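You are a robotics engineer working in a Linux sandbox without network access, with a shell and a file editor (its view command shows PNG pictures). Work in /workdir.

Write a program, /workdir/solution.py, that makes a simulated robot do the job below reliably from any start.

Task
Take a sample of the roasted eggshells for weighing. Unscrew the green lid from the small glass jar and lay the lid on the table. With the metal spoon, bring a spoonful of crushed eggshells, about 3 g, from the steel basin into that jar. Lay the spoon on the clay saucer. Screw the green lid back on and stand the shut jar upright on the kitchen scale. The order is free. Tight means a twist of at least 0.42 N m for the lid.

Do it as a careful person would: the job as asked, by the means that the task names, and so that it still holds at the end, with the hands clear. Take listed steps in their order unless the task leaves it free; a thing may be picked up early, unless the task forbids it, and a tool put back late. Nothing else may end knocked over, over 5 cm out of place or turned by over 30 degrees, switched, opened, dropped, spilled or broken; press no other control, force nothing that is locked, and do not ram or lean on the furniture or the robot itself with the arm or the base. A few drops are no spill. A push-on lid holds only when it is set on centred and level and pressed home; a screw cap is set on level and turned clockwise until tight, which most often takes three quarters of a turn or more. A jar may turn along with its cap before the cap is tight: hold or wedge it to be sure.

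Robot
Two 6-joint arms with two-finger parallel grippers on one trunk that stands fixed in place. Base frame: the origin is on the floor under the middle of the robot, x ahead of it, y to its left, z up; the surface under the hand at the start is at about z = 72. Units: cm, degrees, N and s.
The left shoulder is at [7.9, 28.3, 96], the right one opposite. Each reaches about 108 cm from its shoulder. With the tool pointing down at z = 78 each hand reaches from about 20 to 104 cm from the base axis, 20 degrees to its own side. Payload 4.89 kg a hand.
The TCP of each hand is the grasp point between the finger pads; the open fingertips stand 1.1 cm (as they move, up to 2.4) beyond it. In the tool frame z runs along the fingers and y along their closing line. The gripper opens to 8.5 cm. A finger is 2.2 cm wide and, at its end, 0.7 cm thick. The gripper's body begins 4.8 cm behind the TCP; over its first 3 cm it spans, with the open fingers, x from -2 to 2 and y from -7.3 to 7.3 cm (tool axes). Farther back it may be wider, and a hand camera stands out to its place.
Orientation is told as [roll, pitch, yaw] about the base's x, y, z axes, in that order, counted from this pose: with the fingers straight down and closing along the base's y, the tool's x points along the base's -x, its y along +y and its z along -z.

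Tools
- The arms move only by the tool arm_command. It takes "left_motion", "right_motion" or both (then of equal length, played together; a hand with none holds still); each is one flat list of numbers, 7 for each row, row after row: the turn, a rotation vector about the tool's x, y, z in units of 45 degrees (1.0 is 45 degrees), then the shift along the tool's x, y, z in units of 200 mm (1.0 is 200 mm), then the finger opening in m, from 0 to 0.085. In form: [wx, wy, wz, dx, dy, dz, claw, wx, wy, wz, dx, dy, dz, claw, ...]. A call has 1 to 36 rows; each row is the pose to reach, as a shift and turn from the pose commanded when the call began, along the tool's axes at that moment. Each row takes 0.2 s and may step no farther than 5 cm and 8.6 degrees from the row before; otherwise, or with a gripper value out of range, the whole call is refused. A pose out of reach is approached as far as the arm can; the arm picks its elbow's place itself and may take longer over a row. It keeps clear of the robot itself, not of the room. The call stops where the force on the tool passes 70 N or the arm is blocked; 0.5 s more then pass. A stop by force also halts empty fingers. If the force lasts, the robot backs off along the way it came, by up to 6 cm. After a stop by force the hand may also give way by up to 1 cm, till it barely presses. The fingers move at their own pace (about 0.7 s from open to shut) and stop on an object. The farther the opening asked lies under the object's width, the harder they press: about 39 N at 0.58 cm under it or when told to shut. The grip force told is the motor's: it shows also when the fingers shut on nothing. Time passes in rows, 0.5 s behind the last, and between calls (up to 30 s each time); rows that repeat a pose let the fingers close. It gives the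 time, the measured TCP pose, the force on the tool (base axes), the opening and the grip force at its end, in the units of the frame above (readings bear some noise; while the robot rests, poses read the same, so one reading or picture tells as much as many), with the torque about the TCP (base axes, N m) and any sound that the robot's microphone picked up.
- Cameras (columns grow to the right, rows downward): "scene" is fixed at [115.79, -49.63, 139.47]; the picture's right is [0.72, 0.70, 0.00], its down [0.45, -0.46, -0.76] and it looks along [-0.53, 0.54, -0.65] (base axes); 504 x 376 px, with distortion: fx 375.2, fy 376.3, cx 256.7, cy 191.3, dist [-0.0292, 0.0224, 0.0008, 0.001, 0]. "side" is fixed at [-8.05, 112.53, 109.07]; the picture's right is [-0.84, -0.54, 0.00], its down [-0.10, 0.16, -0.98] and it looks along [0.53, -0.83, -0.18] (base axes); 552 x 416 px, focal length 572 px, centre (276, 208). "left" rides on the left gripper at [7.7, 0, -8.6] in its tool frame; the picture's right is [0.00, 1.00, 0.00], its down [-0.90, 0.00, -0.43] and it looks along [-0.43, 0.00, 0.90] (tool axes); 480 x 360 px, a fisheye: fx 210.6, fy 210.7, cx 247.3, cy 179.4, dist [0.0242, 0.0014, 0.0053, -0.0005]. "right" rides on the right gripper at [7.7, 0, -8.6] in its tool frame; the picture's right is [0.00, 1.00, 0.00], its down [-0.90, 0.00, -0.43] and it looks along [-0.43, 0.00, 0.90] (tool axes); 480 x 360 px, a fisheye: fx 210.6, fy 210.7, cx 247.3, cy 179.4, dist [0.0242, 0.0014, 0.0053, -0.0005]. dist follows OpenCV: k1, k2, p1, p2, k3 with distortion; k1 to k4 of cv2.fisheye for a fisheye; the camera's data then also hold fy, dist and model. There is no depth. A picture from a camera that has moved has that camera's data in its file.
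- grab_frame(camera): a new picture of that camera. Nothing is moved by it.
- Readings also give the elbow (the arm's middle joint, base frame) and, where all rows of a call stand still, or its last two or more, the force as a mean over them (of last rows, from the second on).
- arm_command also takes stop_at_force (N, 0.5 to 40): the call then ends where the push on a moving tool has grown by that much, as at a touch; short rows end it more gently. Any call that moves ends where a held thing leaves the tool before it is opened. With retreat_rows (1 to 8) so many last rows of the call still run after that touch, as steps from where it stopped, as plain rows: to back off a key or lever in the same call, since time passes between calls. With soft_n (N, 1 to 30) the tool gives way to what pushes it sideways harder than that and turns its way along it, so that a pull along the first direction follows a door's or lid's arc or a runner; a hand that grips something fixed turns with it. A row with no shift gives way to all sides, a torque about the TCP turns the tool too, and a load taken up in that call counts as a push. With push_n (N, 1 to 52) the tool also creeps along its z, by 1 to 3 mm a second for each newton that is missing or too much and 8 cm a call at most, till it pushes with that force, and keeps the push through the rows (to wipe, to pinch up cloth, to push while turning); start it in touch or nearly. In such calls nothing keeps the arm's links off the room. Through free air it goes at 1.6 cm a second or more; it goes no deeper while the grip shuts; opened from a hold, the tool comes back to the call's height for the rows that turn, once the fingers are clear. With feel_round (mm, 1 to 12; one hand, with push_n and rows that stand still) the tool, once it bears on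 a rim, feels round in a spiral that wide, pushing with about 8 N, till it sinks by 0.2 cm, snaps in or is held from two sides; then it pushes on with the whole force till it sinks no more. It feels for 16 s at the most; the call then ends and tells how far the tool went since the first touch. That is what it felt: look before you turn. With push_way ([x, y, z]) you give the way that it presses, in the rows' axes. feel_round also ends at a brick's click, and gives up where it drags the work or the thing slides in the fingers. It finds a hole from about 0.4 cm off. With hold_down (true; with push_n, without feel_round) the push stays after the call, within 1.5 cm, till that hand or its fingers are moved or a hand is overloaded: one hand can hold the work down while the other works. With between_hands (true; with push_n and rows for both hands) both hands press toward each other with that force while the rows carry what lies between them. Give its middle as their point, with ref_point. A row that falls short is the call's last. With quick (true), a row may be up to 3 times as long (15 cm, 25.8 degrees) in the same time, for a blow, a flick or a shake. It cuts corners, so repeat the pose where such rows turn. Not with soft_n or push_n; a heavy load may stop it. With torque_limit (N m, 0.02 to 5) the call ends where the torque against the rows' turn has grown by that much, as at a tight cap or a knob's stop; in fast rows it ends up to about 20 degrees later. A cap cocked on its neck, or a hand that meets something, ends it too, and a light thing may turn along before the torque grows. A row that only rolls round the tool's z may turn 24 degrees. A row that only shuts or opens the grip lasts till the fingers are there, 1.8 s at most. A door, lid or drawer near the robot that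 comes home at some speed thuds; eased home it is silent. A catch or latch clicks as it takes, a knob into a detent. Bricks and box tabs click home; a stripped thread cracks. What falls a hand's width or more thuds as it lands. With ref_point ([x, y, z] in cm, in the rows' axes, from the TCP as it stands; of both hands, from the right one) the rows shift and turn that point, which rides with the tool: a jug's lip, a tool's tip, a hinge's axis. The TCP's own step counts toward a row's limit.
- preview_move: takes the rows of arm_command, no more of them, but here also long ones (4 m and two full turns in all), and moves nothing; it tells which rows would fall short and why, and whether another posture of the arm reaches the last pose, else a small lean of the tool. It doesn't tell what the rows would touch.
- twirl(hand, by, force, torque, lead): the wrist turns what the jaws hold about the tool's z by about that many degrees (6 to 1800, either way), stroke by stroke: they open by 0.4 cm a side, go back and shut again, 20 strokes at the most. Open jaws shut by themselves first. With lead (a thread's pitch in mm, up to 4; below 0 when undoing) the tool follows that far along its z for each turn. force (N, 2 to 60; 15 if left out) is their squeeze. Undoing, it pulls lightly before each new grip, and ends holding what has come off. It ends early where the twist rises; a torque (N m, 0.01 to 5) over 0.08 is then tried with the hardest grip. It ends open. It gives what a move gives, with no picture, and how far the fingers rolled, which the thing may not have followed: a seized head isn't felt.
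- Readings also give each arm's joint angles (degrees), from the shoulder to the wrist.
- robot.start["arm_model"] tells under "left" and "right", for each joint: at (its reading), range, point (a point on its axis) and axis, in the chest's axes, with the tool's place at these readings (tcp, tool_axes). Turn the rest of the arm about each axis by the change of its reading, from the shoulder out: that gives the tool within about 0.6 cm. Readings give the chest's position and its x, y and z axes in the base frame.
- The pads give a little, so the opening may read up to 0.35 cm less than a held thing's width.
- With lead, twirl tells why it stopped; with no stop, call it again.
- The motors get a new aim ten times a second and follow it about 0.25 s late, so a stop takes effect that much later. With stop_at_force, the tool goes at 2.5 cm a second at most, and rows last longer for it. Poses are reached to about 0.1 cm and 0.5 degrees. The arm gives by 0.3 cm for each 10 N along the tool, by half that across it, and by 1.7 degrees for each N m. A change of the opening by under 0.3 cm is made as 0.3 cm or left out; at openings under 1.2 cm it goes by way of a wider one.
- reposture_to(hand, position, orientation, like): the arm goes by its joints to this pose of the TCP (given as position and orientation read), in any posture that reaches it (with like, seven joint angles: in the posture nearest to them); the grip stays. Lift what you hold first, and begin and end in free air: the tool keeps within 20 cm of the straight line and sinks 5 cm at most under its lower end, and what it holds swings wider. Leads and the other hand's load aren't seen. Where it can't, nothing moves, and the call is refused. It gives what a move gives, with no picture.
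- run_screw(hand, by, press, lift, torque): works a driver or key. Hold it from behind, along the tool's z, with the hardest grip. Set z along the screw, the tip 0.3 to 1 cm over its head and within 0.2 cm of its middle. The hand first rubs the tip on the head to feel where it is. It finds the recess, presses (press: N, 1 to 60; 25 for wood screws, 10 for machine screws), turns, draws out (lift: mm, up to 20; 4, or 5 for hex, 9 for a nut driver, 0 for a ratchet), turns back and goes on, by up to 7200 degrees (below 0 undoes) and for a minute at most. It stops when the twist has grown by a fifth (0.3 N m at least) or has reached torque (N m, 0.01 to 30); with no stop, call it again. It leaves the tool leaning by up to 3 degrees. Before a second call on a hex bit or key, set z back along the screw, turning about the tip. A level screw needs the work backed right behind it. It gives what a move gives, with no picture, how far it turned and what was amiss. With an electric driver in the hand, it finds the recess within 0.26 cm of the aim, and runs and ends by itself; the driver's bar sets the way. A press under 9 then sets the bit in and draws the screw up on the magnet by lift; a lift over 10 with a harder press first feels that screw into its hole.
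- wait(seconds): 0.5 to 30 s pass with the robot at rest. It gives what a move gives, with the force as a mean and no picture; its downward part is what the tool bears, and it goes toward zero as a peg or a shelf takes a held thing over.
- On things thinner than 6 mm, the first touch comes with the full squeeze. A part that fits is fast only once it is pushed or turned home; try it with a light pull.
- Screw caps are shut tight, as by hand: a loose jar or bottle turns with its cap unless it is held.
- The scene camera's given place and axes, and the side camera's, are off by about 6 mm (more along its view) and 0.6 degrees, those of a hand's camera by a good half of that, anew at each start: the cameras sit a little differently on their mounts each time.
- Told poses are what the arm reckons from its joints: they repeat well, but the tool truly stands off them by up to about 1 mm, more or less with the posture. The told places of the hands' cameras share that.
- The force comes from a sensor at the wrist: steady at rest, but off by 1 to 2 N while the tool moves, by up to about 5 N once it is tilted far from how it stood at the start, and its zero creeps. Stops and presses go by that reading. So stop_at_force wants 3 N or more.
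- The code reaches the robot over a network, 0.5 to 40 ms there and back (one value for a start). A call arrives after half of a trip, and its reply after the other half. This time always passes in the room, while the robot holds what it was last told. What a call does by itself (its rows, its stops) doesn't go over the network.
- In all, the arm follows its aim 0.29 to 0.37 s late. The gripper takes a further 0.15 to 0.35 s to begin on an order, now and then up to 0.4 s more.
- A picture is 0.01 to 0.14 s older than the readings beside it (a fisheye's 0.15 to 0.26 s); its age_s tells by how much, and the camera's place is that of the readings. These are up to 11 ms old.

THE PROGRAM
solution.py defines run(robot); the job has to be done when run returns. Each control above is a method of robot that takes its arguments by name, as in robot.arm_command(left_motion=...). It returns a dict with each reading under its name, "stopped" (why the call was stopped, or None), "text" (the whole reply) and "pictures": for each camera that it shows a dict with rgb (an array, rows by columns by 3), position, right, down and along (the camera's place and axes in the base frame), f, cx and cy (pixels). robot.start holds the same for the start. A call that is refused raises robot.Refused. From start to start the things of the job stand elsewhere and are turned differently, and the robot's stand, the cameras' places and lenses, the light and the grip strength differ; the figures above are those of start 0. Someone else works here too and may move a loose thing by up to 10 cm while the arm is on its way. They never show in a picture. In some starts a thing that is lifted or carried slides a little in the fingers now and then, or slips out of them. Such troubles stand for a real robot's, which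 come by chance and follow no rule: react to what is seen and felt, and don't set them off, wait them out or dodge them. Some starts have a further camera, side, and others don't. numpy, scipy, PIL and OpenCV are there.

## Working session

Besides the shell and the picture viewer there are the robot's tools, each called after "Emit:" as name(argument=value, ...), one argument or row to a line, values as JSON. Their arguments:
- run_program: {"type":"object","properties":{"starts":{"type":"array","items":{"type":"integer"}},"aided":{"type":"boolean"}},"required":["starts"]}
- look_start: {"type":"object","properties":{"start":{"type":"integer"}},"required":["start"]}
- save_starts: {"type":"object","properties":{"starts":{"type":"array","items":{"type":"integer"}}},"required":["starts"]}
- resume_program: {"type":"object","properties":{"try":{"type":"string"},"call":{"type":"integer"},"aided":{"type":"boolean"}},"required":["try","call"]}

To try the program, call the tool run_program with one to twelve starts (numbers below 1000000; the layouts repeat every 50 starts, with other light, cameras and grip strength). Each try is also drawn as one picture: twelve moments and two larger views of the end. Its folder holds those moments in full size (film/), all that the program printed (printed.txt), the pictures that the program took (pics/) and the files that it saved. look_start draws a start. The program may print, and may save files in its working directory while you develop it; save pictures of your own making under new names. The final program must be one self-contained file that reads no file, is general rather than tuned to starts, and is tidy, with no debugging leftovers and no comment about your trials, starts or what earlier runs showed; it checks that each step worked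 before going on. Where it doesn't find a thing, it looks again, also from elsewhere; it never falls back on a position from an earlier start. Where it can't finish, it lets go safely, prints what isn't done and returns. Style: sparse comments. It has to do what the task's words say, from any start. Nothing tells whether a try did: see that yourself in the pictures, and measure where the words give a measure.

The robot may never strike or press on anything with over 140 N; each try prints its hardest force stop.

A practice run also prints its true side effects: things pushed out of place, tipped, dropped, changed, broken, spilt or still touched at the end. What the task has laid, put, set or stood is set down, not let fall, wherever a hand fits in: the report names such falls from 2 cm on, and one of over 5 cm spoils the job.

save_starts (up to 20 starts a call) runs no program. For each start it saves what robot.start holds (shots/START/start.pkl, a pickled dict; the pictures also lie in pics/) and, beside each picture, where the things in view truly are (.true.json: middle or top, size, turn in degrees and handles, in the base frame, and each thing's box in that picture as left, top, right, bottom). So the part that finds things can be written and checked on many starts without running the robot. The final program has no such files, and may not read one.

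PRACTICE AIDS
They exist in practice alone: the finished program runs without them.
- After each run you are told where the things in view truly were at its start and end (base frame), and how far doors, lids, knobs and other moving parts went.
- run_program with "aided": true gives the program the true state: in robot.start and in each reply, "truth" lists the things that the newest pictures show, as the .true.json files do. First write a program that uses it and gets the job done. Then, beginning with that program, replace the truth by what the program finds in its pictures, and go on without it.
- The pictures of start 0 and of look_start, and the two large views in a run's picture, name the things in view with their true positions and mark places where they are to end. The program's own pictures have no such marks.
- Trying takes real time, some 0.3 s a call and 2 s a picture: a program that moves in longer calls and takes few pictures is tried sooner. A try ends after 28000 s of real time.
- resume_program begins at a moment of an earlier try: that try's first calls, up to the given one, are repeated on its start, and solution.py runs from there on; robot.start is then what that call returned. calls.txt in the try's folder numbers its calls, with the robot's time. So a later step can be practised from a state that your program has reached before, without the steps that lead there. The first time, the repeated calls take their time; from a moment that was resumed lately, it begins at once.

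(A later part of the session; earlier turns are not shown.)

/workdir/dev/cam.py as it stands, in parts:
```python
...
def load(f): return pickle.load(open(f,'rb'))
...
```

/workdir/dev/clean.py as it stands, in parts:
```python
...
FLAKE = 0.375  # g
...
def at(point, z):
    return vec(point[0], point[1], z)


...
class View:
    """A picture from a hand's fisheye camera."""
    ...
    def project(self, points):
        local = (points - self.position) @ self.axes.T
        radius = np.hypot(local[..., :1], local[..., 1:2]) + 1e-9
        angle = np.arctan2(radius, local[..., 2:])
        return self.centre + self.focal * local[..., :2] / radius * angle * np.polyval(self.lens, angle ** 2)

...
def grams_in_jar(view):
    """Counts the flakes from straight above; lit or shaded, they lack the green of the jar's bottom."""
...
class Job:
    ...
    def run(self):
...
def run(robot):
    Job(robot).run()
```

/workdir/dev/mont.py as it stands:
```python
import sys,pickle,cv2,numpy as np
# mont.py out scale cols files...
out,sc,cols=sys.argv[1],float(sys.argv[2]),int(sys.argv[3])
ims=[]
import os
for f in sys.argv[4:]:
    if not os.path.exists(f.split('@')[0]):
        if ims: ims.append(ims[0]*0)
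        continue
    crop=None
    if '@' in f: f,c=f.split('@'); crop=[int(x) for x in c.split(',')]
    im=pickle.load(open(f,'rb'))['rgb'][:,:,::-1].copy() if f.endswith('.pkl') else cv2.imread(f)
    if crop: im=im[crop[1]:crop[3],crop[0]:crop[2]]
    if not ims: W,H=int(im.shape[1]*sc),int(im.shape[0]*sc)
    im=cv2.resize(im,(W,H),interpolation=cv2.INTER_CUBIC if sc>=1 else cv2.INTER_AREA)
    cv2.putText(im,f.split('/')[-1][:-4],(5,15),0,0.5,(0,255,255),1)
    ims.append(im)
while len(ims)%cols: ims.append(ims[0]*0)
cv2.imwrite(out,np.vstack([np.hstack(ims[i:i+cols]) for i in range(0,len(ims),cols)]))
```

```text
truly, at the end (base frame, cm): sample jar middle [72.8, -31.6, 79.2], turned -80.0 degrees; spoon middle [35.4, -20.6, 74.6], turned -17.0 degrees; steel basin middle [80.0, 25.0, 77.3], turned -90.0 degrees; plant saucer middle [38.3, -21.6, 73.4], turned 44.0 degrees; kitchen scale pan top [73.3, -31.5, 73.8], turned -88.0 degrees; lid middle [72.8, -31.6, 84.2], turned 147.0 degrees; kitchen scale tare button middle [63.1, -37.3, 73.9], slid to -0.0 (shut 0.0, open 0.2); kitchen scale middle [71.5, -31.5, 72.9], turned -88.0 degrees; hand scoop middle [71.5, -48.5, 74.1], turned -4.0 degrees; plastic canister middle [81.2, -5.0, 81.9], turned -87.0 degrees; lid middle [96.5, -35.0, 88.4], turned -105.0 degrees; small batch jar middle [96.5, -35.0, 80.4], turned -105.0 degrees; measuring jug middle [70.0, -65.0, 79.2], turned -110.0 degrees; blue canister cap middle [80.8, 2.6, 90.7], turned -87.0 degrees; wooden spoon middle [95.0, -47.0, 72.8], turned 0.0 degrees; funnel middle [91.7, 28.5, 83.8], turned -106.0 degrees
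truly, parts that move: kitchen scale tare button slides from 0 (shut) to 2 (open) mm: -0 at the start, -0 to -0 on the way, -0 at the end
 commanded pose now lies on the row's line, as far along as the tool got"]
394 take_spoon_leaning>take_spoon t 590.6 l [51.17, 34.98, 74.7] [0.0, 29.9, -105.5] F [-0.7, 0.5, 0.7] Tz -0.03 w 2.39 0.0
395 take_spoon_leaning>take_spoon t 592.1 l [51.16, 34.98, 74.71] [0.0, 29.9, -105.4] F [-1.1, 0.2, 0.5] Tz -0.05 w 0.76 40.8
396 take_spoon_leaning>take_spoon t 593.4 l [51.15, 34.98, 78.8] [0.0, 29.9, -105.5] F [-0.4, 0.6, -0.4] Tz -0.04 w 0.76 40.6
398 put_spoon_away t 599.1 l [35.09, -20.9, 87.61] [-0.1, 23.0, 162.0] F [-0.1, 0.2, -0.1] Tz 0.0 w 0.76 40.8
400 put_spoon_away PIC
    FIND plant saucer [ 38.42 -21.71  72.  ] yaw 0.0 score 0.48 z 72.23 TRUE [ 38.3 -21.6  73.4] yaw 44.0 tilt 0 ERR [ 0.12 -0.11]
402 put_spoon_away t 601.5 l [34.83, -20.57, 80.49] [-0.1, 23.0, 162.1] F [-0.8, 0.0, -0.1] Tz 0.01 w 0.76 40.2
404 put_spoon_away PIC
    FIND plant saucer [ 38.68 -21.58  72.  ] yaw 0.0 score 0.44 z 72.13 TRUE [ 38.3 -21.6  73.4] yaw 44.0 tilt 0 ERR [0.38 0.02]
406 put_spoon_away>lay_spoon t 603.6 l [35.1, -20.46, 78.48] [0.4, 23.2, 162.3] F [0.2, -0.2, 0.3] Tz 0.01 w 0.76 41.2
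407 put_spoon_away>lay_spoon t 605.9 l [35.03, -20.43, 76.84] [0.3, 23.3, 162.4] F [-0.1, -0.1, 1.0] Tz 0.01 w 0.76 40.4 !! ["stopped in row 9 (left hand): the force on the tool changed by as much as was asked; the commanded pose now lies on the row's line, as far along as the tool got"]
408 put_spoon_away>lay_spoon t 606.8 l [35.03, -20.44, 76.84] [0.3, 23.3, 162.3] F [-0.6, 0.0, 1.6] Tz 0.01 w 0.76 41.0 !! ["stopped in row 2 (left hand): the force on the tool changed by as much as was asked; the commanded pose now lies on the row's line, as far along as the tool got"]
409 put_spoon_away>lay_spoon t 608.1 l [35.12, -20.42, 76.84] [0.3, 23.3, 162.3] F [0.3, 0.0, 0.4] Tz -0.01 w 2.39 0.0
410 put_spoon_away>lay_spoon t 609.4 l [35.1, -20.39, 80.76] [0.3, 23.3, 162.3] F [-0.3, -0.1, -0.1] Tz -0.02 w 2.39 0.0
411 put_spoon_away>lay_spoon t 611.3 l [35.12, -20.41, 88.02] [-0.1, 23.1, 162.1] F [-0.1, 0.2, -0.1] Tz -0.02 w 8.53 0.1
413 put_spoon_away PIC
    FIND spoon [ 32.44 -19.71  73.7 ] yaw 344.8 score 0.33 z 73.70 TRUE [ 32.53 -19.72  74.6 ] yaw -17.0 tilt 9 ERR [-0.09  0.01]
414  t 614.0 l [35.11, -20.42, 94.07] [-0.1, 23.1, 162.2] F [0.0, -0.1, 0.0] Tz 0.0 w 8.53 0.0
Done.
415  t 618.0 l [50.11, 19.99, 99.88] [-0.1, -0.3, -90.0] F [-0.3, 0.3, -0.5] Tz 0.01 w 8.53 0.1
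417  PIC
418  t 622.4 r [63.86, -31.4, 91.99] [0.0, -0.1, -0.1] F [-0.6, -0.1, -0.2] Tz 0.01 w 8.53 0.2
420  PIC

start 5: the program ran to its end; ended at 586 s after 397 calls; force stops 0; side effects: none; picture: runs/014_start5/film.png
truly, at the start (base frame, cm): sample jar middle [59.4, 13.4, 77.4], turned 149.0 degrees; spoon middle [53.6, 50.5, 72.9], turned -75.0 degrees; steel basin middle [85.0, 30.0, 77.3], turned -90.0 degrees; plant saucer middle [51.4, -37.6, 73.4], turned 18.0 degrees; kitchen scale pan top [78.3, -26.5, 73.8], turned -88.0 degrees; kitchen scale tare button middle [68.1, -32.3, 73.9], slid to -0.0 (shut 0.0, open 0.2); kitchen scale middle [76.5, -26.5, 72.9], turned -88.0 degrees; lid middle [59.4, 13.4, 82.4], turned 149.0 degrees; big vinegar bottle middle [88.1, 59.3, 91.3], turned -46.0 degrees; white bottle cap middle [88.1, 59.3, 109.9], turned -46.0 degrees; hand scoop middle [76.5, -43.5, 74.1], turned -4.0 degrees; funnel middle [97.1, 33.6, 84.3], turned -115.0 degrees; lid middle [101.5, -30.0, 88.4], turned -105.0 degrees; blue canister cap middle [85.8, 7.6, 90.7], turned -87.0 degrees; plastic canister middle [86.2, 0.0, 81.9], turned -87.0 degrees; measuring jug middle [75.0, -60.0, 79.2], turned -110.0 degrees
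truly, at the end (base frame, cm): sample jar middle [63.0, 17.8, 77.4], turned 157.0 degrees; spoon middle [55.7, 41.4, 72.9], turned 75.0 degrees; steel basin middle [85.0, 30.0, 77.3], turned -90.0 degrees; plant saucer middle [51.4, -37.6, 73.4], turned 18.0 degrees; kitchen scale pan top [78.3, -26.5, 73.8], turned -88.0 degrees; kitchen scale tare button middle [68.1, -32.3, 73.9], slid to -0.0 (shut 0.0, open 0.2); kitchen scale middle [76.5, -26.5, 72.9], turned -88.0 degrees; hand scoop middle [76.5, -43.5, 74.1], turned -4.0 degrees; lid middle [47.5, 13.7, 72.7], turned 71.0 degrees; plastic canister middle [86.2, 0.0, 81.9], turned -87.0 degrees; lid middle [101.5, -30.0, 88.4], turned -105.0 degrees; small batch jar middle [101.5, -30.0, 80.4], turned -105.0 degrees; measuring jug middle [75.0, -60.0, 79.2], turned -110.0 degrees; blue canister cap middle [85.8, 7.6, 90.7], turned -87.0 degrees; wooden spoon middle [100.0, -42.0, 72.8], turned 0.0 degrees
truly, parts that move: kitchen scale tare button slides from 0 (shut) to 2 (open) mm: -0 at the start, -0 to -0 on the way, -0 at the end
2, 0.1, -30.0] F [0.7, -0.6, 0.4] Tz -0.03 w 8.53 0.0
372 shut_jar>set_lid_on t 545.3 l [47.49, 13.44, 73.85] [0.0, -0.1, -30.0] F [0.9, 0.0, 0.3] Tz -0.03 w 7.13 43.6
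373 shut_jar>set_lid_on t 548.4 l [62.87, 17.79, 85.24] [-0.1, -0.1, -45.0] F [0.7, -0.3, 0.2] Tz -0.01 w 7.13 43.3
375 shut_jar>set_lid_on t 553.4 l [62.88, 17.79, 83.79] [0.0, -0.1, -45.0] F [0.7, 0.1, 0.4] Tz -0.04 w 7.13 43.4 !! ["stopped in row 17 (left hand): the force on the tool changed by as much as was asked; the commanded pose now lies on the row's line, as far along as the tool got"]
376 set_lid_on>lift_lid t 554.7 l [62.89, 17.79, 84.17] [-0.1, -0.1, -45.0] F [0.3, -0.6, -0.1] Tz -0.04 w 7.13 43.7
378 set_lid_on>lift_lid t 556.8 l [62.9, 17.79, 84.56] [-0.1, -0.1, -45.0] F [0.7, -0.1, -0.4] Tz -0.04 w 7.13 43.4
380 set_lid_on>lift_lid t 559.1 l [62.86, 17.78, 85.58] [-0.1, -0.1, -45.0] F [0.6, -0.4, -0.5] Tz -0.05 w 7.13 43.2
Trying to screw the lid on: the lid has not gone over the neck.
382 free_hands>lay_lid t 563.4 l [47.43, 13.66, 75.28] [-0.1, 0.0, 14.9] F [1.1, -0.6, 0.1] Tz -0.03 w 7.13 43.7
383 free_hands>lay_lid t 565.5 l [47.42, 13.66, 73.85] [0.0, 0.0, 14.9] F [1.0, -0.2, 1.0] Tz -0.04 w 7.13 43.5 !! ["stopped in row 8 (left hand): the force on the tool changed by as much as was asked; the commanded pose now lies on the row's line, as far along as the tool got"]
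384 free_hands>lay_lid t 566.7 l [47.42, 13.66, 73.85] [-0.1, 0.0, 14.9] F [0.8, -0.2, 0.2] Tz -0.03 w 8.47 0.0
385 free_hands t 568.4 l [47.42, 13.63, 88.09] [-0.1, -0.1, 14.9] F [0.8, 0.1, -0.4] Tz -0.05 w 8.47 0.2
386 free_hands t 569.3 l [47.43, 13.63, 88.09] [-0.1, 0.0, 14.9] F [0.4, 0.1, -0.8] Tz -0.04 w 8.47 0.1
387  t 570.4 l [47.38, 13.63, 94.1] [-0.1, -0.1, 14.9] F [0.4, 0.2, -0.5] Tz -0.03 w 8.47 0.1
388 let_go_of_jar t 571.7 r [62.9, 16.14, 77.38] [0.4, -59.8, 89.7] F [2.0, 4.2, 2.4] Tz 0.31 w 8.53 0.1
389 let_go_of_jar t 573.6 r [62.91, 12.61, 77.36] [0.5, -59.8, 89.6] F [2.4, 4.4, 2.4] Tz 0.36 w 8.53 0.1
390 let_go_of_jar t 574.6 r [62.93, 12.62, 81.84] [0.5, -59.8, 89.6] F [1.8, 3.8, 2.1] Tz 0.29 w 8.53 0.1
391 let_go_of_jar t 576.1 r [62.99, 4.67, 93.86] [0.4, -59.9, 89.7] F [2.0, 4.0, 2.3] Tz 0.3 w 8.53 0.0
Not done: screw the lid on; stand the jar on the scale; lay the spoon on the saucer.
392  t 580.0 l [50.0, 20.02, 100.03] [0.0, -0.3, -89.8] F [0.1, -0.8, -0.2] Tz -0.04 w 8.47 0.1
394  PIC
395  t 585.3 r [69.28, -26.5, 91.98] [-0.2, 0.2, 0.1] F [0.4, 1.3, 0.4] Tz 0.02 w 8.53 0.1
397  PIC

start 21: the program ran to its end; ended at 623 s after 429 calls; force stops 0; side effects: none; picture: runs/014_start21/film.png
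truly, at the start (base frame, cm): sample jar middle [65.5, 4.5, 77.4], turned -81.0 degrees; spoon middle [37.2, 25.5, 72.9], turned 137.0 degrees; steel basin middle [80.0, 30.0, 77.3], turned -90.0 degrees; plant saucer middle [42.7, -1.4, 73.4], turned -175.0 degrees; kitchen scale pan top [73.3, -26.5, 73.8], turned -88.0 degrees; lid middle [65.5, 4.5, 82.4], turned -81.0 degrees; blue canister cap middle [80.8, 7.6, 90.7], turned -87.0 degrees; plastic canister middle [81.2, 0.0, 81.9], turned -87.0 degrees; kitchen scale tare button middle [63.1, -32.3, 73.9], slid to -0.0 (shut 0.0, open 0.2); kitchen scale middle [71.5, -26.5, 72.9], turned -88.0 degrees; white bottle cap middle [83.1, 59.3, 109.9], turned -46.0 degrees; big vinegar bottle middle [83.1, 59.3, 91.3], turned -46.0 degrees; funnel middle [92.1, 33.6, 84.3], turned -115.0 degrees
truly, at the end (base frame, cm): sample jar middle [58.3, 17.6, 77.4], turned -79.0 degrees; spoon middle [51.0, 41.2, 72.9], turned 75.0 degrees; steel basin middle [80.0, 30.0, 77.3], turned -90.0 degrees; plant saucer middle [42.7, -1.4, 73.4], turned -175.0 degrees; kitchen scale pan top [73.3, -26.5, 73.8], turned -88.0 degrees; kitchen scale tare button middle [63.1, -32.3, 73.9], slid to -0.0 (shut 0.0, open 0.2); kitchen scale middle [71.5, -26.5, 72.9], turned -88.0 degrees; hand scoop middle [71.5, -43.5, 74.1], turned -4.0 degrees; lid middle [42.4, 18.9, 72.7], turned -174.0 degrees; plastic canister middle [81.2, 0.0, 81.9], turned -87.0 degrees; lid middle [96.5, -30.0, 88.4], turned -105.0 degrees; blue canister cap middle [80.8, 7.6, 90.7], turned -87.0 degrees; small batch jar middle [96.5, -30.0, 80.4], turned -105.0 degrees; measuring jug middle [70.0, -60.0, 79.2], turned -110.0 degrees; wooden spoon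 middle [95.0, -42.0, 72.8], turned 0.0 degrees
truly, parts that move: kitchen scale tare button slides from 0 (shut) to 2 (open) mm: -0 at the start, -0 to -0 on the way, -0 at the end
-0.1, -0.1, -49.8] F [0.0, -0.2, 0.2] Tz 0.01 w 8.53 0.1
404 shut_jar>set_lid_on t 583.1 l [42.51, 18.79, 73.84] [-0.1, -0.1, -49.8] F [0.1, -0.3, 0.3] Tz 0.02 w 7.16 33.7
405 shut_jar>set_lid_on t 586.2 l [58.42, 17.49, 85.22] [0.4, 0.1, -45.0] F [0.0, -0.1, 0.3] Tz 0.02 w 7.16 33.9
407 shut_jar>set_lid_on t 591.0 l [58.41, 17.46, 83.81] [0.1, 0.1, -45.0] F [-2.4, 0.9, 5.7] Tz 0.01 w 7.16 33.8 !! ["stopped in row 17 (left hand): the force on the tool changed by as much as was asked; the commanded pose now lies on the row's line, as far along as the tool got"]
408 set_lid_on>lift_lid t 592.3 l [58.5, 17.49, 84.3] [0.3, 0.0, -45.0] F [0.1, -0.2, -0.4] Tz -0.01 w 7.16 33.8
410 set_lid_on>lift_lid t 594.4 l [58.48, 17.52, 84.58] [0.2, 0.1, -45.0] F [-0.1, 0.2, -0.4] Tz 0.0 w 7.16 34.2
412 set_lid_on>lift_lid t 596.5 l [58.5, 17.51, 85.58] [0.2, 0.1, -45.0] F [-0.1, 0.1, -0.3] Tz 0.0 w 7.16 33.7
Trying to screw the lid on: the lid has not gone over the neck.
414 free_hands>lay_lid t 600.4 l [42.52, 18.89, 75.29] [0.1, 0.1, -4.9] F [0.0, 0.0, 0.6] Tz 0.02 w 7.16 33.9
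415 free_hands>lay_lid t 602.5 l [42.56, 18.87, 73.87] [0.1, 0.0, -4.9] F [0.1, -0.1, 1.0] Tz 0.02 w 7.16 34.0 !! ["stopped in row 8 (left hand): the force on the tool changed by as much as was asked; the commanded pose now lies on the row's line, as far along as the tool got"]
416 free_hands>lay_lid t 603.8 l [42.55, 18.87, 73.87] [0.1, 0.0, -4.9] F [0.1, -0.4, 0.7] Tz 0.01 w 8.53 0.1
417 free_hands t 605.4 l [42.44, 18.89, 88.07] [0.1, 0.0, -4.9] F [-0.1, -0.1, -0.1] Tz 0.0 w 8.53 0.1
418 free_hands t 606.3 l [42.47, 18.88, 88.07] [0.1, 0.0, -4.9] F [-0.1, -0.3, -0.5] Tz -0.01 w 8.53 0.0
419  t 607.4 l [42.45, 18.88, 94.1] [0.1, 0.0, -4.9] F [0.2, -0.1, -0.3] Tz -0.01 w 8.53 0.2
420 let_go_of_jar t 608.5 r [58.29, 16.35, 77.48] [-0.1, -59.9, 90.4] F [-0.7, -0.2, -0.6] Tz -0.03 w 8.53 0.0
421 let_go_of_jar t 610.4 r [58.29, 12.84, 77.46] [-0.1, -59.9, 90.4] F [-0.5, -0.1, -0.4] Tz 0.0 w 8.53 0.1
422 let_go_of_jar t 611.4 r [58.3, 12.81, 81.95] [-0.1, -59.9, 90.4] F [-0.8, -0.3, -0.8] Tz -0.05 w 8.53 0.0
423 let_go_of_jar t 612.9 r [58.24, 4.88, 93.96] [-0.2, -59.9, 90.4] F [-0.8, -0.6, -0.9] Tz -0.03 w 8.53 0.1
Not done: screw the lid on; stand the jar on the scale; lay the spoon on the saucer.
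424  t 616.4 l [50.02, 19.98, 100.01] [-0.1, -0.1, -89.9] F [-0.4, 0.2, -0.2] Tz 0.0 w 8.53 0.0
426  PIC
427  t 621.7 r [63.63, -26.12, 92.0] [0.1, 0.1, 0.4] F [-0.6, -0.3, -0.2] Tz 0.0 w 8.53 0.0
429  PIC

start 13: the program ran to its end; ended at 620 s after 410 calls; force stops 0; side effects: none; picture: runs/014_start13/film.png
truly, at the start (base frame, cm): sample jar middle [43.2, 5.6, 77.4], turned 94.0 degrees; spoon middle [39.8, 19.6, 72.9], turned 177.0 degrees; steel basin middle [80.0, 30.0, 77.3], turned -90.0 degrees; plant saucer middle [44.6, -15.6, 73.4], turned 8.0 degrees; kitchen scale pan top [73.3, -26.5, 73.8], turned -88.0 degrees; blue canister cap middle [80.8, 7.6, 90.7], turned -87.0 degrees; lid middle [43.2, 5.6, 82.4], turned 94.0 degrees; kitchen scale tare button middle [63.1, -32.3, 73.9], slid to -0.0 (shut 0.0, open 0.2); kitchen scale middle [71.5, -26.5, 72.9], turned -88.0 degrees; funnel middle [92.1, 33.6, 84.3], turned -115.0 degrees; plastic canister middle [81.2, 0.0, 81.9], turned -87.0 degrees; white bottle cap middle [83.1, 59.3, 109.9], turned -46.0 degrees; hand scoop middle [71.5, -43.5, 74.1], turned -4.0 degrees; big vinegar bottle middle [83.1, 59.3, 91.3], turned -46.0 degrees
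truly, at the end (base frame, cm): sample jar middle [58.4, 17.2, 77.4], turned 98.0 degrees; spoon middle [50.6, 40.6, 72.9], turned 75.0 degrees; steel basin middle [80.0, 30.0, 77.3], turned -90.0 degrees; plant saucer middle [44.6, -15.6, 73.4], turned 8.0 degrees; kitchen scale pan top [73.3, -26.5, 73.8], turned -88.0 degrees; kitchen scale tare button middle [63.1, -32.3, 73.9], slid to -0.0 (shut 0.0, open 0.2); kitchen scale middle [71.5, -26.5, 72.9], turned -88.0 degrees; hand scoop middle [71.5, -43.5, 74.1], turned -4.0 degrees; lid middle [42.9, 13.1, 72.7], turned 9.0 degrees; plastic canister middle [81.2, 0.0, 81.9], turned -87.0 degrees; lid middle [96.5, -30.0, 88.4], turned -105.0 degrees; blue canister cap middle [80.8, 7.6, 90.7], turned -87.0 degrees; small batch jar middle [96.5, -30.0, 80.4], turned -105.0 degrees; measuring jug middle [70.0, -60.0, 79.2], turned -110.0 degrees; wooden spoon middle [95.0, -42.0, 72.8], turned 0.0 degrees
truly, parts that move: kitchen scale tare button slides from 0 (shut) to 2 (open) mm: -0 at the start, -0 to -0 on the way, -0 at the end
42.81, 13.04, 73.78] [0.1, 0.0, -30.1] F [0.1, 0.2, 0.0] Tz 0.01 w 8.53 0.2
385 shut_jar>set_lid_on t 578.4 l [42.81, 13.04, 73.8] [0.1, 0.0, -30.0] F [0.0, 0.6, 0.4] Tz 0.02 w 7.12 41.3
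386 shut_jar>set_lid_on t 581.5 l [58.37, 17.21, 85.14] [-0.1, 0.1, -45.1] F [-0.4, 0.3, 0.3] Tz 0.01 w 7.12 41.1
388 shut_jar>set_lid_on t 586.6 l [58.38, 17.22, 83.75] [-0.2, 0.1, -45.0] F [-1.8, -1.1, -3.5] Tz -0.02 w 7.12 41.1 !! ["stopped in row 18 (left hand): the force on the tool changed by as much as was asked; the commanded pose now lies on the row's line, as far along as the tool got"]
389 set_lid_on>lift_lid t 587.9 l [58.39, 17.22, 84.13] [0.0, 0.1, -45.0] F [0.2, 0.4, -0.9] Tz 0.0 w 7.12 41.8
391 set_lid_on>lift_lid t 590.0 l [58.39, 17.22, 84.48] [-0.1, 0.1, -45.0] F [0.3, 0.5, -0.4] Tz 0.0 w 7.12 41.2
393 set_lid_on>lift_lid t 592.4 l [58.42, 17.24, 85.55] [-0.1, 0.1, -45.0] F [0.1, 0.4, -0.9] Tz 0.0 w 7.12 41.5
Trying to screw the lid on: the lid has not gone over the neck.
395 free_hands>lay_lid t 596.7 l [42.9, 13.13, 75.3] [0.1, 0.1, 14.8] F [0.3, 0.3, 0.1] Tz 0.0 w 7.12 41.6
396 free_hands>lay_lid t 598.9 l [42.94, 13.07, 73.79] [0.0, 0.1, 14.8] F [0.3, 0.0, 0.8] Tz 0.02 w 7.12 40.8 !! ["stopped in row 8 (left hand): the force on the tool changed by as much as was asked; the commanded pose now lies on the row's line, as far along as the tool got"]
397 free_hands>lay_lid t 600.1 l [42.94, 13.07, 73.79] [0.0, 0.1, 14.8] F [0.1, 0.5, 0.0] Tz 0.01 w 8.48 0.2
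398 free_hands t 601.8 l [42.89, 13.09, 88.11] [0.0, 0.1, 14.8] F [0.0, 0.3, -0.5] Tz 0.0 w 8.48 0.1
399 free_hands t 602.7 l [42.92, 13.07, 88.12] [0.0, 0.1, 14.8] F [0.4, 0.4, -0.8] Tz 0.0 w 8.48 0.1
400  t 603.8 l [42.9, 13.1, 94.11] [0.0, 0.1, 14.8] F [-0.2, 0.6, -0.8] Tz 0.0 w 8.48 0.1
401 let_go_of_jar t 605.3 r [58.37, 16.02, 77.29] [0.3, -59.8, 89.9] F [-2.0, 0.0, 0.0] Tz -0.18 w 8.53 0.0
402 let_go_of_jar t 607.2 r [58.37, 12.51, 77.31] [0.3, -59.9, 89.8] F [-1.8, 0.0, -0.3] Tz -0.19 w 8.53 0.1
403 let_go_of_jar t 608.3 r [58.38, 12.52, 81.78] [0.4, -59.8, 89.8] F [-2.0, -0.5, 0.0] Tz -0.22 w 8.53 0.0
404 let_go_of_jar t 609.8 r [58.42, 4.6, 93.81] [0.3, -59.9, 89.8] F [-1.3, -0.2, -0.5] Tz -0.13 w 8.53 0.1
Not done: screw the lid on; stand the jar on the scale; lay the spoon on the saucer.
405  t 613.6 l [50.0, 20.04, 99.95] [0.2, -0.1, -90.0] F [0.0, -0.1, -0.6] Tz 0.0 w 8.48 0.1
407  PIC
408  t 619.0 r [64.15, -26.22, 91.93] [-0.3, 0.2, 0.3] F [-0.3, -0.5, 0.5] Tz -0.01 w 8.53 0.0
410  PIC

start 24: the program ran to its end; ended at 672 s after 435 calls; force stops 0; side effects: none; picture: runs/014_start24/film.png
truly, at the start (base frame, cm): sample jar middle [41.7, 14.4, 77.4], turned 44.0 degrees; spoon middle [42.4, 53.6, 72.9], turned -85.0 degrees; steel basin middle [75.0, 35.0, 77.3], turned -90.0 degrees; plant saucer middle [42.6, -9.6, 73.4], turned 100.0 degrees; kitchen scale pan top [68.3, -21.4, 73.8], turned -88.0 degrees; blue canister cap middle [75.8, 12.6, 90.7], turned -87.0 degrees; plastic canister middle [76.2, 5.0, 81.9], turned -87.0 degrees; lid middle [41.7, 14.4, 82.4], turned 44.0 degrees; white bottle cap middle [78.1, 64.3, 109.9], turned -46.0 degrees; big vinegar bottle middle [78.1, 64.3, 91.3], turned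 -46.0 degrees; kitchen scale middle [66.5, -21.5, 72.9], turned -88.0 degrees; kitchen scale tare button middle [58.1, -27.3, 73.9], slid to -0.0 (shut 0.0, open 0.2); funnel middle [87.1, 38.7, 84.3], turned -115.0 degrees; lid middle [91.5, -25.0, 88.4], turned -105.0 degrees; hand scoop middle [66.5, -38.5, 74.1], turned -4.0 degrees
truly, at the end (base frame, cm): sample jar middle [52.7, 22.4, 77.4], turned 46.0 degrees; spoon middle [45.6, 45.9, 72.9], turned 75.0 degrees; steel basin middle [75.0, 35.0, 77.3], turned -90.0 degrees; plant saucer middle [42.6, -9.6, 73.4], turned 100.0 degrees; kitchen scale pan top [68.3, -21.4, 73.8], turned -88.0 degrees; kitchen scale tare button middle [58.1, -27.3, 73.9], slid to -0.0 (shut 0.0, open 0.2); kitchen scale middle [66.5, -21.5, 72.9], turned -88.0 degrees; hand scoop middle [66.5, -38.5, 74.1], turned -4.0 degrees; blue canister cap middle [75.8, 12.6, 90.7], turned -87.0 degrees; lid middle [37.2, 18.3, 72.7], turned -30.0 degrees; plastic canister middle [76.2, 5.0, 81.9], turned -87.0 degrees; lid middle [91.5, -25.0, 88.4], turned -105.0 degrees; small batch jar middle [91.5, -25.0, 80.4], turned -105.0 degrees; measuring jug middle [65.0, -55.0, 79.2], turned -110.0 degrees; wooden spoon middle [90.0, -37.0, 72.8], turned 0.0 degrees; funnel middle [86.5, 38.5, 83.7], turned -102.0 degrees
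truly, parts that move: kitchen scale tare button slides from 0 (shut) to 2 (open) mm: -0 at the start, -0 to -0 on the way, -0 at the end
] F [-0.2, -0.2, 0.3] Tz -0.02 w 8.51 0.1
410 shut_jar>set_lid_on t 631.3 l [37.27, 18.32, 73.85] [-0.1, 0.0, -30.1] F [-0.2, -0.3, -0.2] Tz -0.02 w 7.11 36.6
411 shut_jar>set_lid_on t 634.4 l [52.75, 22.41, 85.23] [-0.2, 0.1, -45.0] F [-0.3, 0.0, 0.4] Tz 0.0 w 7.11 36.3
413 shut_jar>set_lid_on t 639.3 l [52.73, 22.41, 83.8] [-0.1, 0.1, -45.0] F [-0.9, -0.1, 0.5] Tz -0.03 w 7.11 36.4 !! ["stopped in row 17 (left hand): the force on the tool changed by as much as was asked; the commanded pose now lies on the row's line, as far along as the tool got"]
414 set_lid_on>lift_lid t 640.6 l [52.72, 22.4, 84.26] [-0.2, 0.1, -45.0] F [-0.2, -0.3, -0.4] Tz -0.02 w 7.11 36.6
416 set_lid_on>lift_lid t 642.7 l [52.75, 22.42, 84.62] [-0.2, 0.1, -45.0] F [-0.3, 0.2, -0.3] Tz -0.03 w 7.11 36.6
418 set_lid_on>lift_lid t 644.8 l [52.76, 22.42, 85.6] [-0.2, 0.1, -45.0] F [-1.0, -0.6, -0.6] Tz -0.03 w 7.11 36.3
Trying to screw the lid on: the lid has not gone over the neck.
420 free_hands>lay_lid t 649.1 l [37.25, 18.22, 75.34] [-0.1, 0.2, 14.9] F [-0.4, 0.1, 0.3] Tz 0.0 w 7.11 36.6
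421 free_hands>lay_lid t 651.2 l [37.25, 18.23, 73.86] [-0.1, 0.2, 14.9] F [0.1, -0.3, 0.6] Tz 0.0 w 7.11 36.7 !! ["stopped in row 8 (left hand): the force on the tool changed by as much as was asked; the commanded pose now lies on the row's line, as far along as the tool got"]
422 free_hands>lay_lid t 652.5 l [37.25, 18.23, 73.86] [-0.1, 0.2, 14.9] F [0.2, -0.2, 0.0] Tz 0.0 w 8.51 0.0
423 free_hands t 654.2 l [37.26, 18.24, 88.11] [-0.1, 0.2, 14.9] F [-0.6, -0.3, -0.3] Tz -0.02 w 8.51 0.1
424 free_hands t 655.0 l [37.26, 18.24, 88.11] [-0.1, 0.2, 14.9] F [-0.4, -0.3, -0.5] Tz -0.02 w 8.51 0.1
425  t 656.1 l [37.28, 18.25, 94.12] [-0.1, 0.1, 14.9] F [-0.9, -0.2, -0.3] Tz -0.02 w 8.51 0.1
426 let_go_of_jar t 657.2 r [52.72, 21.26, 77.2] [-0.1, -59.7, 90.3] F [-0.4, 0.6, 0.7] Tz 0.04 w 8.51 0.0
427 let_go_of_jar t 659.1 r [52.71, 17.76, 77.22] [-0.1, -59.8, 90.3] F [-0.9, 1.0, 0.7] Tz -0.03 w 8.51 0.1
428 let_go_of_jar t 660.2 r [52.71, 17.78, 81.74] [-0.1, -59.7, 90.3] F [-1.4, 0.4, 0.3] Tz -0.1 w 8.51 0.0
429 let_go_of_jar t 661.7 r [52.76, 9.84, 93.76] [-0.1, -59.8, 90.2] F [-0.4, 1.6, 0.4] Tz 0.04 w 8.51 0.1
Not done: screw the lid on; stand the jar on the scale; lay the spoon on the saucer.
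430  t 665.6 l [50.01, 19.96, 100.02] [0.0, 0.0, -90.1] F [0.1, -0.2, 0.0] Tz -0.02 w 8.51 0.0
432  PIC
433  t 670.9 r [59.25, -21.37, 91.94] [-0.3, 0.1, 0.1] F [-0.5, 0.0, -0.9] Tz -0.01 w 8.51 0.0
435  PIC
```

```bash
cd /workdir/dev; cat > sm <<'E'
#!/bin/bash
for d in /workdir/runs/$1_start*; do echo "== $(basename $d): $(awk '/^[0-9]+ .* t [0-9]/{n=$1} /FLAKES spoon/{printf "s%.1f(%.2f) ",$3,$5} /FLAKES jar/{printf "JAR=%s@%s ",$3,n} /^(Try|Free|Not|Done|tail)/{sub("Trying to ",""); printf "[%s %s] ",n,substr($0,1,'${2:-90}')}' $d/printed.txt)"; done
E
chmod +x sm; ./sm 014 | sed 's/screw the lid on: the lid has not gone over the neck./N/g'; python3 - <<'E'
import pickle,glob
for s in (28,8,15,24,3,34,17):
    last=None; o=[]
    for f in sorted(glob.glob(f'/workdir/runs/014_start{s}/p*.pkl')):
        p=pickle.load(open(f,'rb'))
        for t in p['truth'] or []:
            if t['name']=='funnel' and (t['centre'],t['yaw'])!=last: last=(t['centre'],t['yaw']); o.append((f.split('/')[-1][:10],t['centre'][2],t['yaw'],t['tilt']))
    print(s,o)
E
```

```text
== 014_start13: s5.8(1.10) s4.3(1.14) s5.9(1.23) JAR=7.0@185 [237 N] [276 N] [315 N] [354 N] [393 N] [404 Not done: screw the lid on; stand the jar on the scale; lay the spoon on the saucer.] 
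== 014_start15: s4.0(1.10) [169 spoon the sample into the jar: the left arm stopped: it fell short.] [173 Freeing the hands: the left arm stopped: it fell short.] [177 Freeing the hands: the left arm stopped: it fell short.] JAR=2.0@178 s5.3(1.20) JAR=8.0@193 [244 N] [284 N] [414 Done.] 
== 014_start17: [69 steady the jar: the left arm stopped: stopped in row 8 (left hand): the held thing left th] s10.2(1.10) s8.2(1.01) JAR=9.0@192 [244 N] [283 N] [322 N] [361 N] [400 N] [411 Not done: screw the lid on; stand the jar on the scale; lay the spoon on the saucer.] 
== 014_start21: [65 steady the jar: the left arm stopped: stopped in row 5 (left hand): the held thing left th] [80 steady the jar: the left arm stopped: stopped in row 8 (left hand): the held thing left th] s9.7(1.10) s6.3(1.03) JAR=7.0@203 [249 N] [288 N] [327 N] [373 N] [412 N] [423 Not done: screw the lid on; stand the jar on the scale; lay the spoon on the saucer.] 
== 014_start24: s8.9(1.10) s2.6(1.05) s1.9(1.19) s2.5(1.34) s3.3(1.48) s3.7(1.60) JAR=6.0@203 s2.5(1.71) JAR=7.0@218 [262 N] [301 N] [340 N] [379 N] [418 N] [429 Not done: screw the lid on; stand the jar on the scale; lay the spoon on the saucer.] 
== 014_start25: s4.7(1.10) s0.1(1.18) s2.6(1.39) s2.1(1.52) s6.3(1.67) JAR=8.0@180 [232 N] [271 N] [284 screw the lid on: the fingers missed the screwed lid.] [321 N] [360 N] [371 Not done: screw the lid on; stand the jar on the scale; lay the spoon on the saucer.] 
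== 014_start28: s6.8(1.10) JAR=9.0@164 [213 N] [252 N] [291 N] [330 N] [369 N] [380 Not done: screw the lid on; stand the jar on the scale; lay the spoon on the saucer.] 
== 014_start3: s7.1(1.10) JAR=11.0@148 [193 N] [232 N] [271 N] [310 N] [349 N] [360 Not done: screw the lid on; stand the jar on the scale; lay the spoon on the saucer.] 
== 014_start31: s8.5(1.10) s7.3(1.06) JAR=8.0@177 [223 N] [262 N] [301 N] [340 N] [379 N] [390 Not done: screw the lid on; stand the jar on the scale; lay the spoon on the saucer.] 
== 014_start34: [40 make room beside the basin: the spoon is out of reach.] [54 make room beside the basin: the spoon is out of reach.] [68 make room beside the basin: the spoon is out of reach.] [82 make room beside the basin: the spoon is out of reach.] [96 make room beside the basin: the spoon is out of reach.] [103 Not done: make room beside the basin; steady the jar; take the lid off; spoon the sample i] 
== 014_start5: s7.9(1.10) JAR=8.0@173 [224 N] [263 N] [302 N] [341 N] [380 N] [391 Not done: screw the lid on; stand the jar on the scale; lay the spoon on the saucer.] 
== 014_start8: s3.6(1.10) s4.3(1.21) s0.2(1.29) s2.3(1.50) s5.0(1.65) JAR=6.0@200 s4.1(1.71) s2.3(1.65) JAR=6.0@225 [229 spoon the sample into the jar: the spoon has turned in the fingers.] JAR=7.0@240 [288 N] [327 N] [368 N] [407 N] [446 N] [457 Not done: screw the lid on; stand the jar on the scale; lay the spoon on the saucer.] 
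28 [('p004_searc', 84.3, -115.0, 52), ('p160_view_', 84.1, -111.0, 50), ('p166_look_', 83.9, -108.0, 50)]
8 [('p004_searc', 84.3, -115.0, 52), ('p156_view_', 84.1, -111.0, 50), ('p161_view_', 84.0, -109.0, 50), ('p166_view_', 83.9, -107.0, 50), ('p186_view_', 83.8, -106.0, 50), ('p191_view_', 83.8, -105.0, 50), ('p202_look_', 83.8, -104.0, 50), ('p211_view_', 83.7, -104.0, 50)]
15 [('p004_searc', 84.3, -115.0, 52), ('p168_view_', 84.1, -111.0, 50), ('p180_look_', 83.9, -108.0, 50), ('p189_view_', 83.9, -107.0, 50), ('p195_look_', 83.8, -106.0, 50)]
24 [('p004_searc', 84.3, -115.0, 52), ('p149_view_', 84.1, -111.0, 50), ('p154_view_', 84.0, -109.0, 50), ('p159_view_', 83.9, -108.0, 50), ('p164_view_', 83.9, -107.0, 50), ('p169_view_', 83.8, -106.0, 50), ('p174_view_', 83.8, -105.0, 50), ('p179_view_', 83.8, -104.0, 50), ('p184_view_', 83.7, -104.0, 50), ('p194_view_', 83.7, -103.0, 50), ('p220_look_', 83.7, -102.0, 50)]
3 [('p004_searc', 84.3, -115.0, 52), ('p144_view_', 84.1, -111.0, 50), ('p150_look_', 83.9, -108.0, 50)]
34 [('p004_searc', 84.3, -115.0, 52)]
17 [('p004_searc', 84.3, -115.0, 52), ('p178_view_', 84.1, -111.0, 50), ('p183_view_', 84.0, -109.0, 50), ('p188_view_', 83.9, -108.0, 50), ('p194_look_', 83.9, -106.0, 50), ('p253_lid_o', 83.8, -106.0, 50)]
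```

```bash
cd /workdir/dev; ./lg 014_start15 160 196 | cut -c1-330; ./lg 014_start8 198 232 | cut -c1-200 | grep -E "HELD|FLAKES|pour|Try"; python3 mont.py m.png 1.6 11 $(for f in ../runs/014_start{24,8,3,28,25}/p*view_spoon.pkl; do echo $f@205,20,290,150; done)
```

```text
160 fill_jar t 212.0 l [62.94 17.25 94.83] [0.1 30.1 -149.8] F [-0.2 0.3 0.1] Tz -0.05 w 0.92 41.0
161 sweep t 213.1 l [62.91 17.23 92.27] [0.1 42.2 -149.9] F [0.2 -0.1 0.7] Tz 0.01 w 0.92 40.6
 HELD [ 63.46 17.46 89.57 30.02 -13.79 0. ] change [ 0.04 -0.09 -0.01 -0.08 -1.59 0. ] score 0.49 mid [65.79 18.81 91.15] ([65.6 18.8 91.0] 30.0 12)
164 sweep t 216.5 l [64.31 16.06 94.25] [-0.1 -6.5 -150.0] F [-0.5 -0.1 -1.1] Tz 0.0 w 0.92 41.0
165 sweep t 220.9 l [63.41 17.61 89.49] [-0.2 53.3 -150.2] F [0.6 -0.6 1.2] Tz 0.08 w 0.92 41.0
166 sweep t 222.0 l [62.91 17.37 92.2] [-0.5 40.3 -150.3] F [0.2 0.1 0.1] Tz -0.02 w 0.92 40.7
 FLAKES spoon 4.02 skim 1.10 scoop 1
169 sweep t 226.8 l [71.99 22.64 99.42] [0.0 -60.0 -149.8] F [-0.8 -0.7 -1.5] Tz 0.01 w 0.92 41.3 !! ['left hand out of reach approached as far as the arm can: row 15 (row 15: joint 3 at its end (1 is at the shoulder); short by 0.8 cm and 4.0 degrees)']
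Trying to spoon the sample into the jar: the left arm stopped: it fell short.
171 free_hands t 228.7 l [71.88 22.7 100.07] [0.0 -59.9 -149.8] F [-0.6 -0.6 -1.2] Tz -0.01 w 0.92 40.9 !! ['left hand out of reach approached as far as the arm can: row 1 (row 1: joint 3 at its end (1 is at the shoulder); short by 1.7 cm and 0.0 degrees)']
172 sweep t 232.1 l [62.97 17.32 94.9] [0.3 28.4 -149.9] F [0.2 0.2 0.3] Tz -0.02 w 0.92 40.9
173 sweep t 235.6 l [71.98 22.59 99.39] [0.2 -60.2 -150.0] F [-0.8 -1.0 -1.6] Tz -0.02 w 0.92 40.7 !! ['left hand out of reach approached as far as the arm can: row 14 (row 14: joint 3 at its end (1 is at the shoulder); short by 0.8 cm and 4.0 degrees)']
Freeing the hands: the left arm stopped: it fell short.
175 free_hands t 237.5 l [71.87 22.57 99.95] [0.2 -60.1 -150.0] F [-0.9 -1.1 -1.5] Tz -0.04 w 0.92 40.7 !! ['left hand out of reach approached as far as the arm can: row 1 (row 1: joint 3 at its end (1 is at the shoulder); short by 1.9 cm and 0.0 degrees)']
176 sweep t 240.8 l [62.98 17.37 94.91] [0.3 28.4 -149.9] F [-0.6 -0.4 0.4] Tz 0.0 w 0.92 41.1
177 sweep t 244.3 l [72.08 22.69 99.35] [0.1 -60.0 -149.9] F [-0.8 -1.1 -1.2] Tz -0.03 w 0.92 40.6 !! ['left hand out of reach approached as far as the arm can: row 14 (row 14: joint 3 at its end (1 is at the shoulder); short by 0.8 cm and 3.0 degrees)']
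Freeing the hands: the left arm stopped: it fell short.
178 look_into_jar t 247.9 l [57.25 7.81 89.55] [20.3 24.9 -150.0] F [0.4 0.1 0.0] Tz -0.03 w 0.92 40.8
 FLAKES jar 2.0
181 fill_jar t 251.1 l [62.94 17.36 94.88] [-0.1 28.3 -150.0] F [-0.2 -0.3 0.1] Tz -0.01 w 0.92 41.0
182 sweep t 252.2 l [62.89 17.28 92.29] [0.0 40.5 -150.1] F [-0.1 -0.1 0.8] Tz 0.0 w 0.92 41.1
 HELD [ 63.3 17.63 89.56 28.53 -11.16 0. ] change [-0.06 0.19 -0. -1.37 0.83 0. ] score 0.42 mid [65.73 18.96 91.03] ([65.6 18.8 90.9] 30.0 10)
185 sweep t 255.6 l [63.85 21.77 94.6] [0.2 -5.9 -150.0] F [-0.4 0.2 -0.5] Tz 0.01 w 0.92 41.7
186 sweep t 260.2 l [63.43 17.33 89.46] [0.0 54.1 -150.3] F [0.0 -0.2 1.1] Tz 0.01 w 0.92 41.1
187 sweep t 261.3 l [62.93 17.09 92.27] [0.2 41.3 -150.1] F [0.4 0.1 0.7] Tz -0.01 w 0.92 40.8
 FLAKES spoon 5.33 skim 1.20 scoop 2
190 sweep t 270.3 l [60.25 12.8 92.36] [-0.1 -58.8 -149.9] F [-0.9 -0.6 -1.1] Tz 0.03 w 0.92 41.1
191 sweep t 271.5 l [61.35 13.49 92.05] [0.0 -65.7 -150.0] F [-0.8 -1.0 -1.0] Tz -0.03 w 0.92 40.6
192 sweep t 274.8 l [51.78 7.95 94.8] [-0.1 9.3 -149.9] F [0.2 0.0 0.0] Tz 0.0 w 0.92 41.2
193 look_into_jar t 276.7 l [57.21 7.77 89.59] [19.9 24.9 -150.1] F [0.1 -0.4 0.3] Tz 0.03 w 0.92 40.6
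 FLAKES jar 8.0
 FLAKES jar 6.0
 HELD [ 57.65 27.35 89.58 30.38 -13.23 0. ] change [-0.1 -0.06 0. 0.18 -1.24 0. ] score 0.42 mid [59.99 28.73 91.14] ([60.4 29.0 90.3] 30.0 14)
 FLAKES spoon 4.10 skim 1.71 scoop 6
 HELD [57.42 27.29 89.5 30.08 -4.65 0. ] change [-0.32 -0.15 -0.02 0.38 7.38 0. ] score 0.42 mid [59.94 28.76 90.64] ([59.7 28.6 89.7] 30.0 11)
 FLAKES spoon 2.33 skim 1.65 scoop 7
 FLAKES jar 6.0
 HELD [57.47 27.26 89.51 30.58 -6.94 0. ] change [-0.22 -0.19 -0.02 0.78 5.12 0. ] score 0.38 mid [59.94 28.72 90.76] ([59.3 28.4 89.6] 30.0 18)
Trying to spoon the sample into the jar: the spoon has turned in the fingers.
```

View /workdir/dev/m.png

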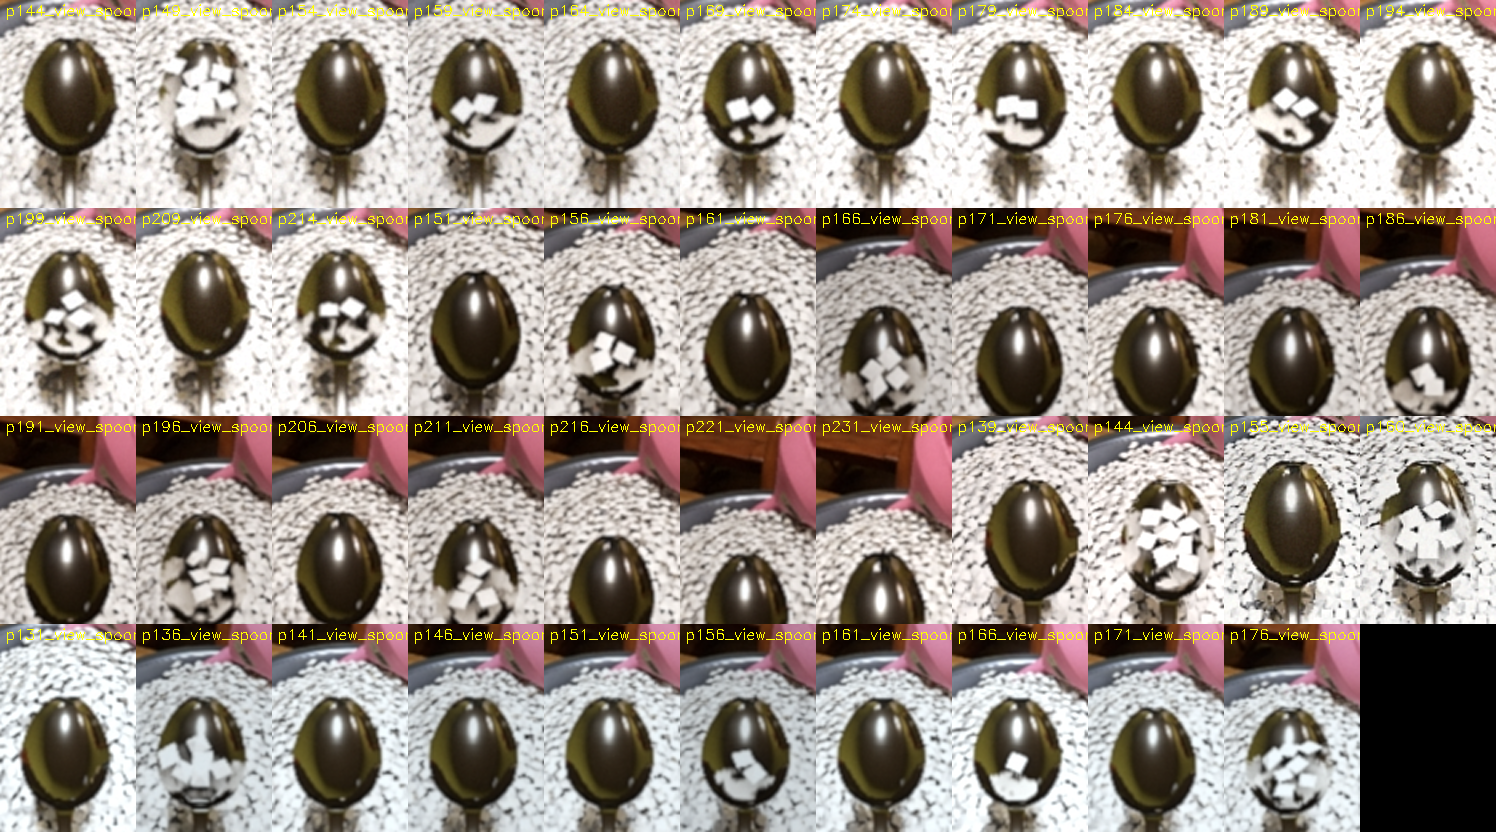

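```bash
cd /workdir/dev; cat > vj.py <<'E'
import sys,pickle,glob; sys.path.insert(0,'/workdir/dev')
from clean import *
ims=[]
for f in sys.argv[1:]:
    p=pickle.load(open(f,'rb')); v=View(p)
    c=np.int32(v.project(at(v.position,73)))
    im=cv2.resize(p['rgb'][c[1]-46:c[1]+46,c[0]-46:c[0]+46,::-1],None,fx=2.7,fy=2.7,interpolation=cv2.INTER_CUBIC)
    g=grams_in_jar(v)
    cv2.putText(im,f[17:24]+' n=%s'%(g and g/FLAKE),(5,15),0,0.5,(0,255,255),1); ims.append(im)
while len(ims)%6: ims.append(ims[0]*0)
cv2.imwrite('m.png',np.vstack([np.hstack(ims[i:i+6]) for i in range(0,len(ims),6)]))
E
python3 vj.py ../runs/014*/p*look_into_jar.pkl; cp m.png m2.png; python3 - <<'E'
import glob,subprocess
fs=[]
for d in sorted(glob.glob('../runs/014*')):
    L=sorted(glob.glob(d+'/p*.pkl'))
    fs+=[a+'@205,30,290,160' for a,b in zip(L,L[1:]) if 'look_into' in b]
subprocess.run(['python3','mont.py','m.png','2.3','8']+fs)
E
```

```text
(no output)
```

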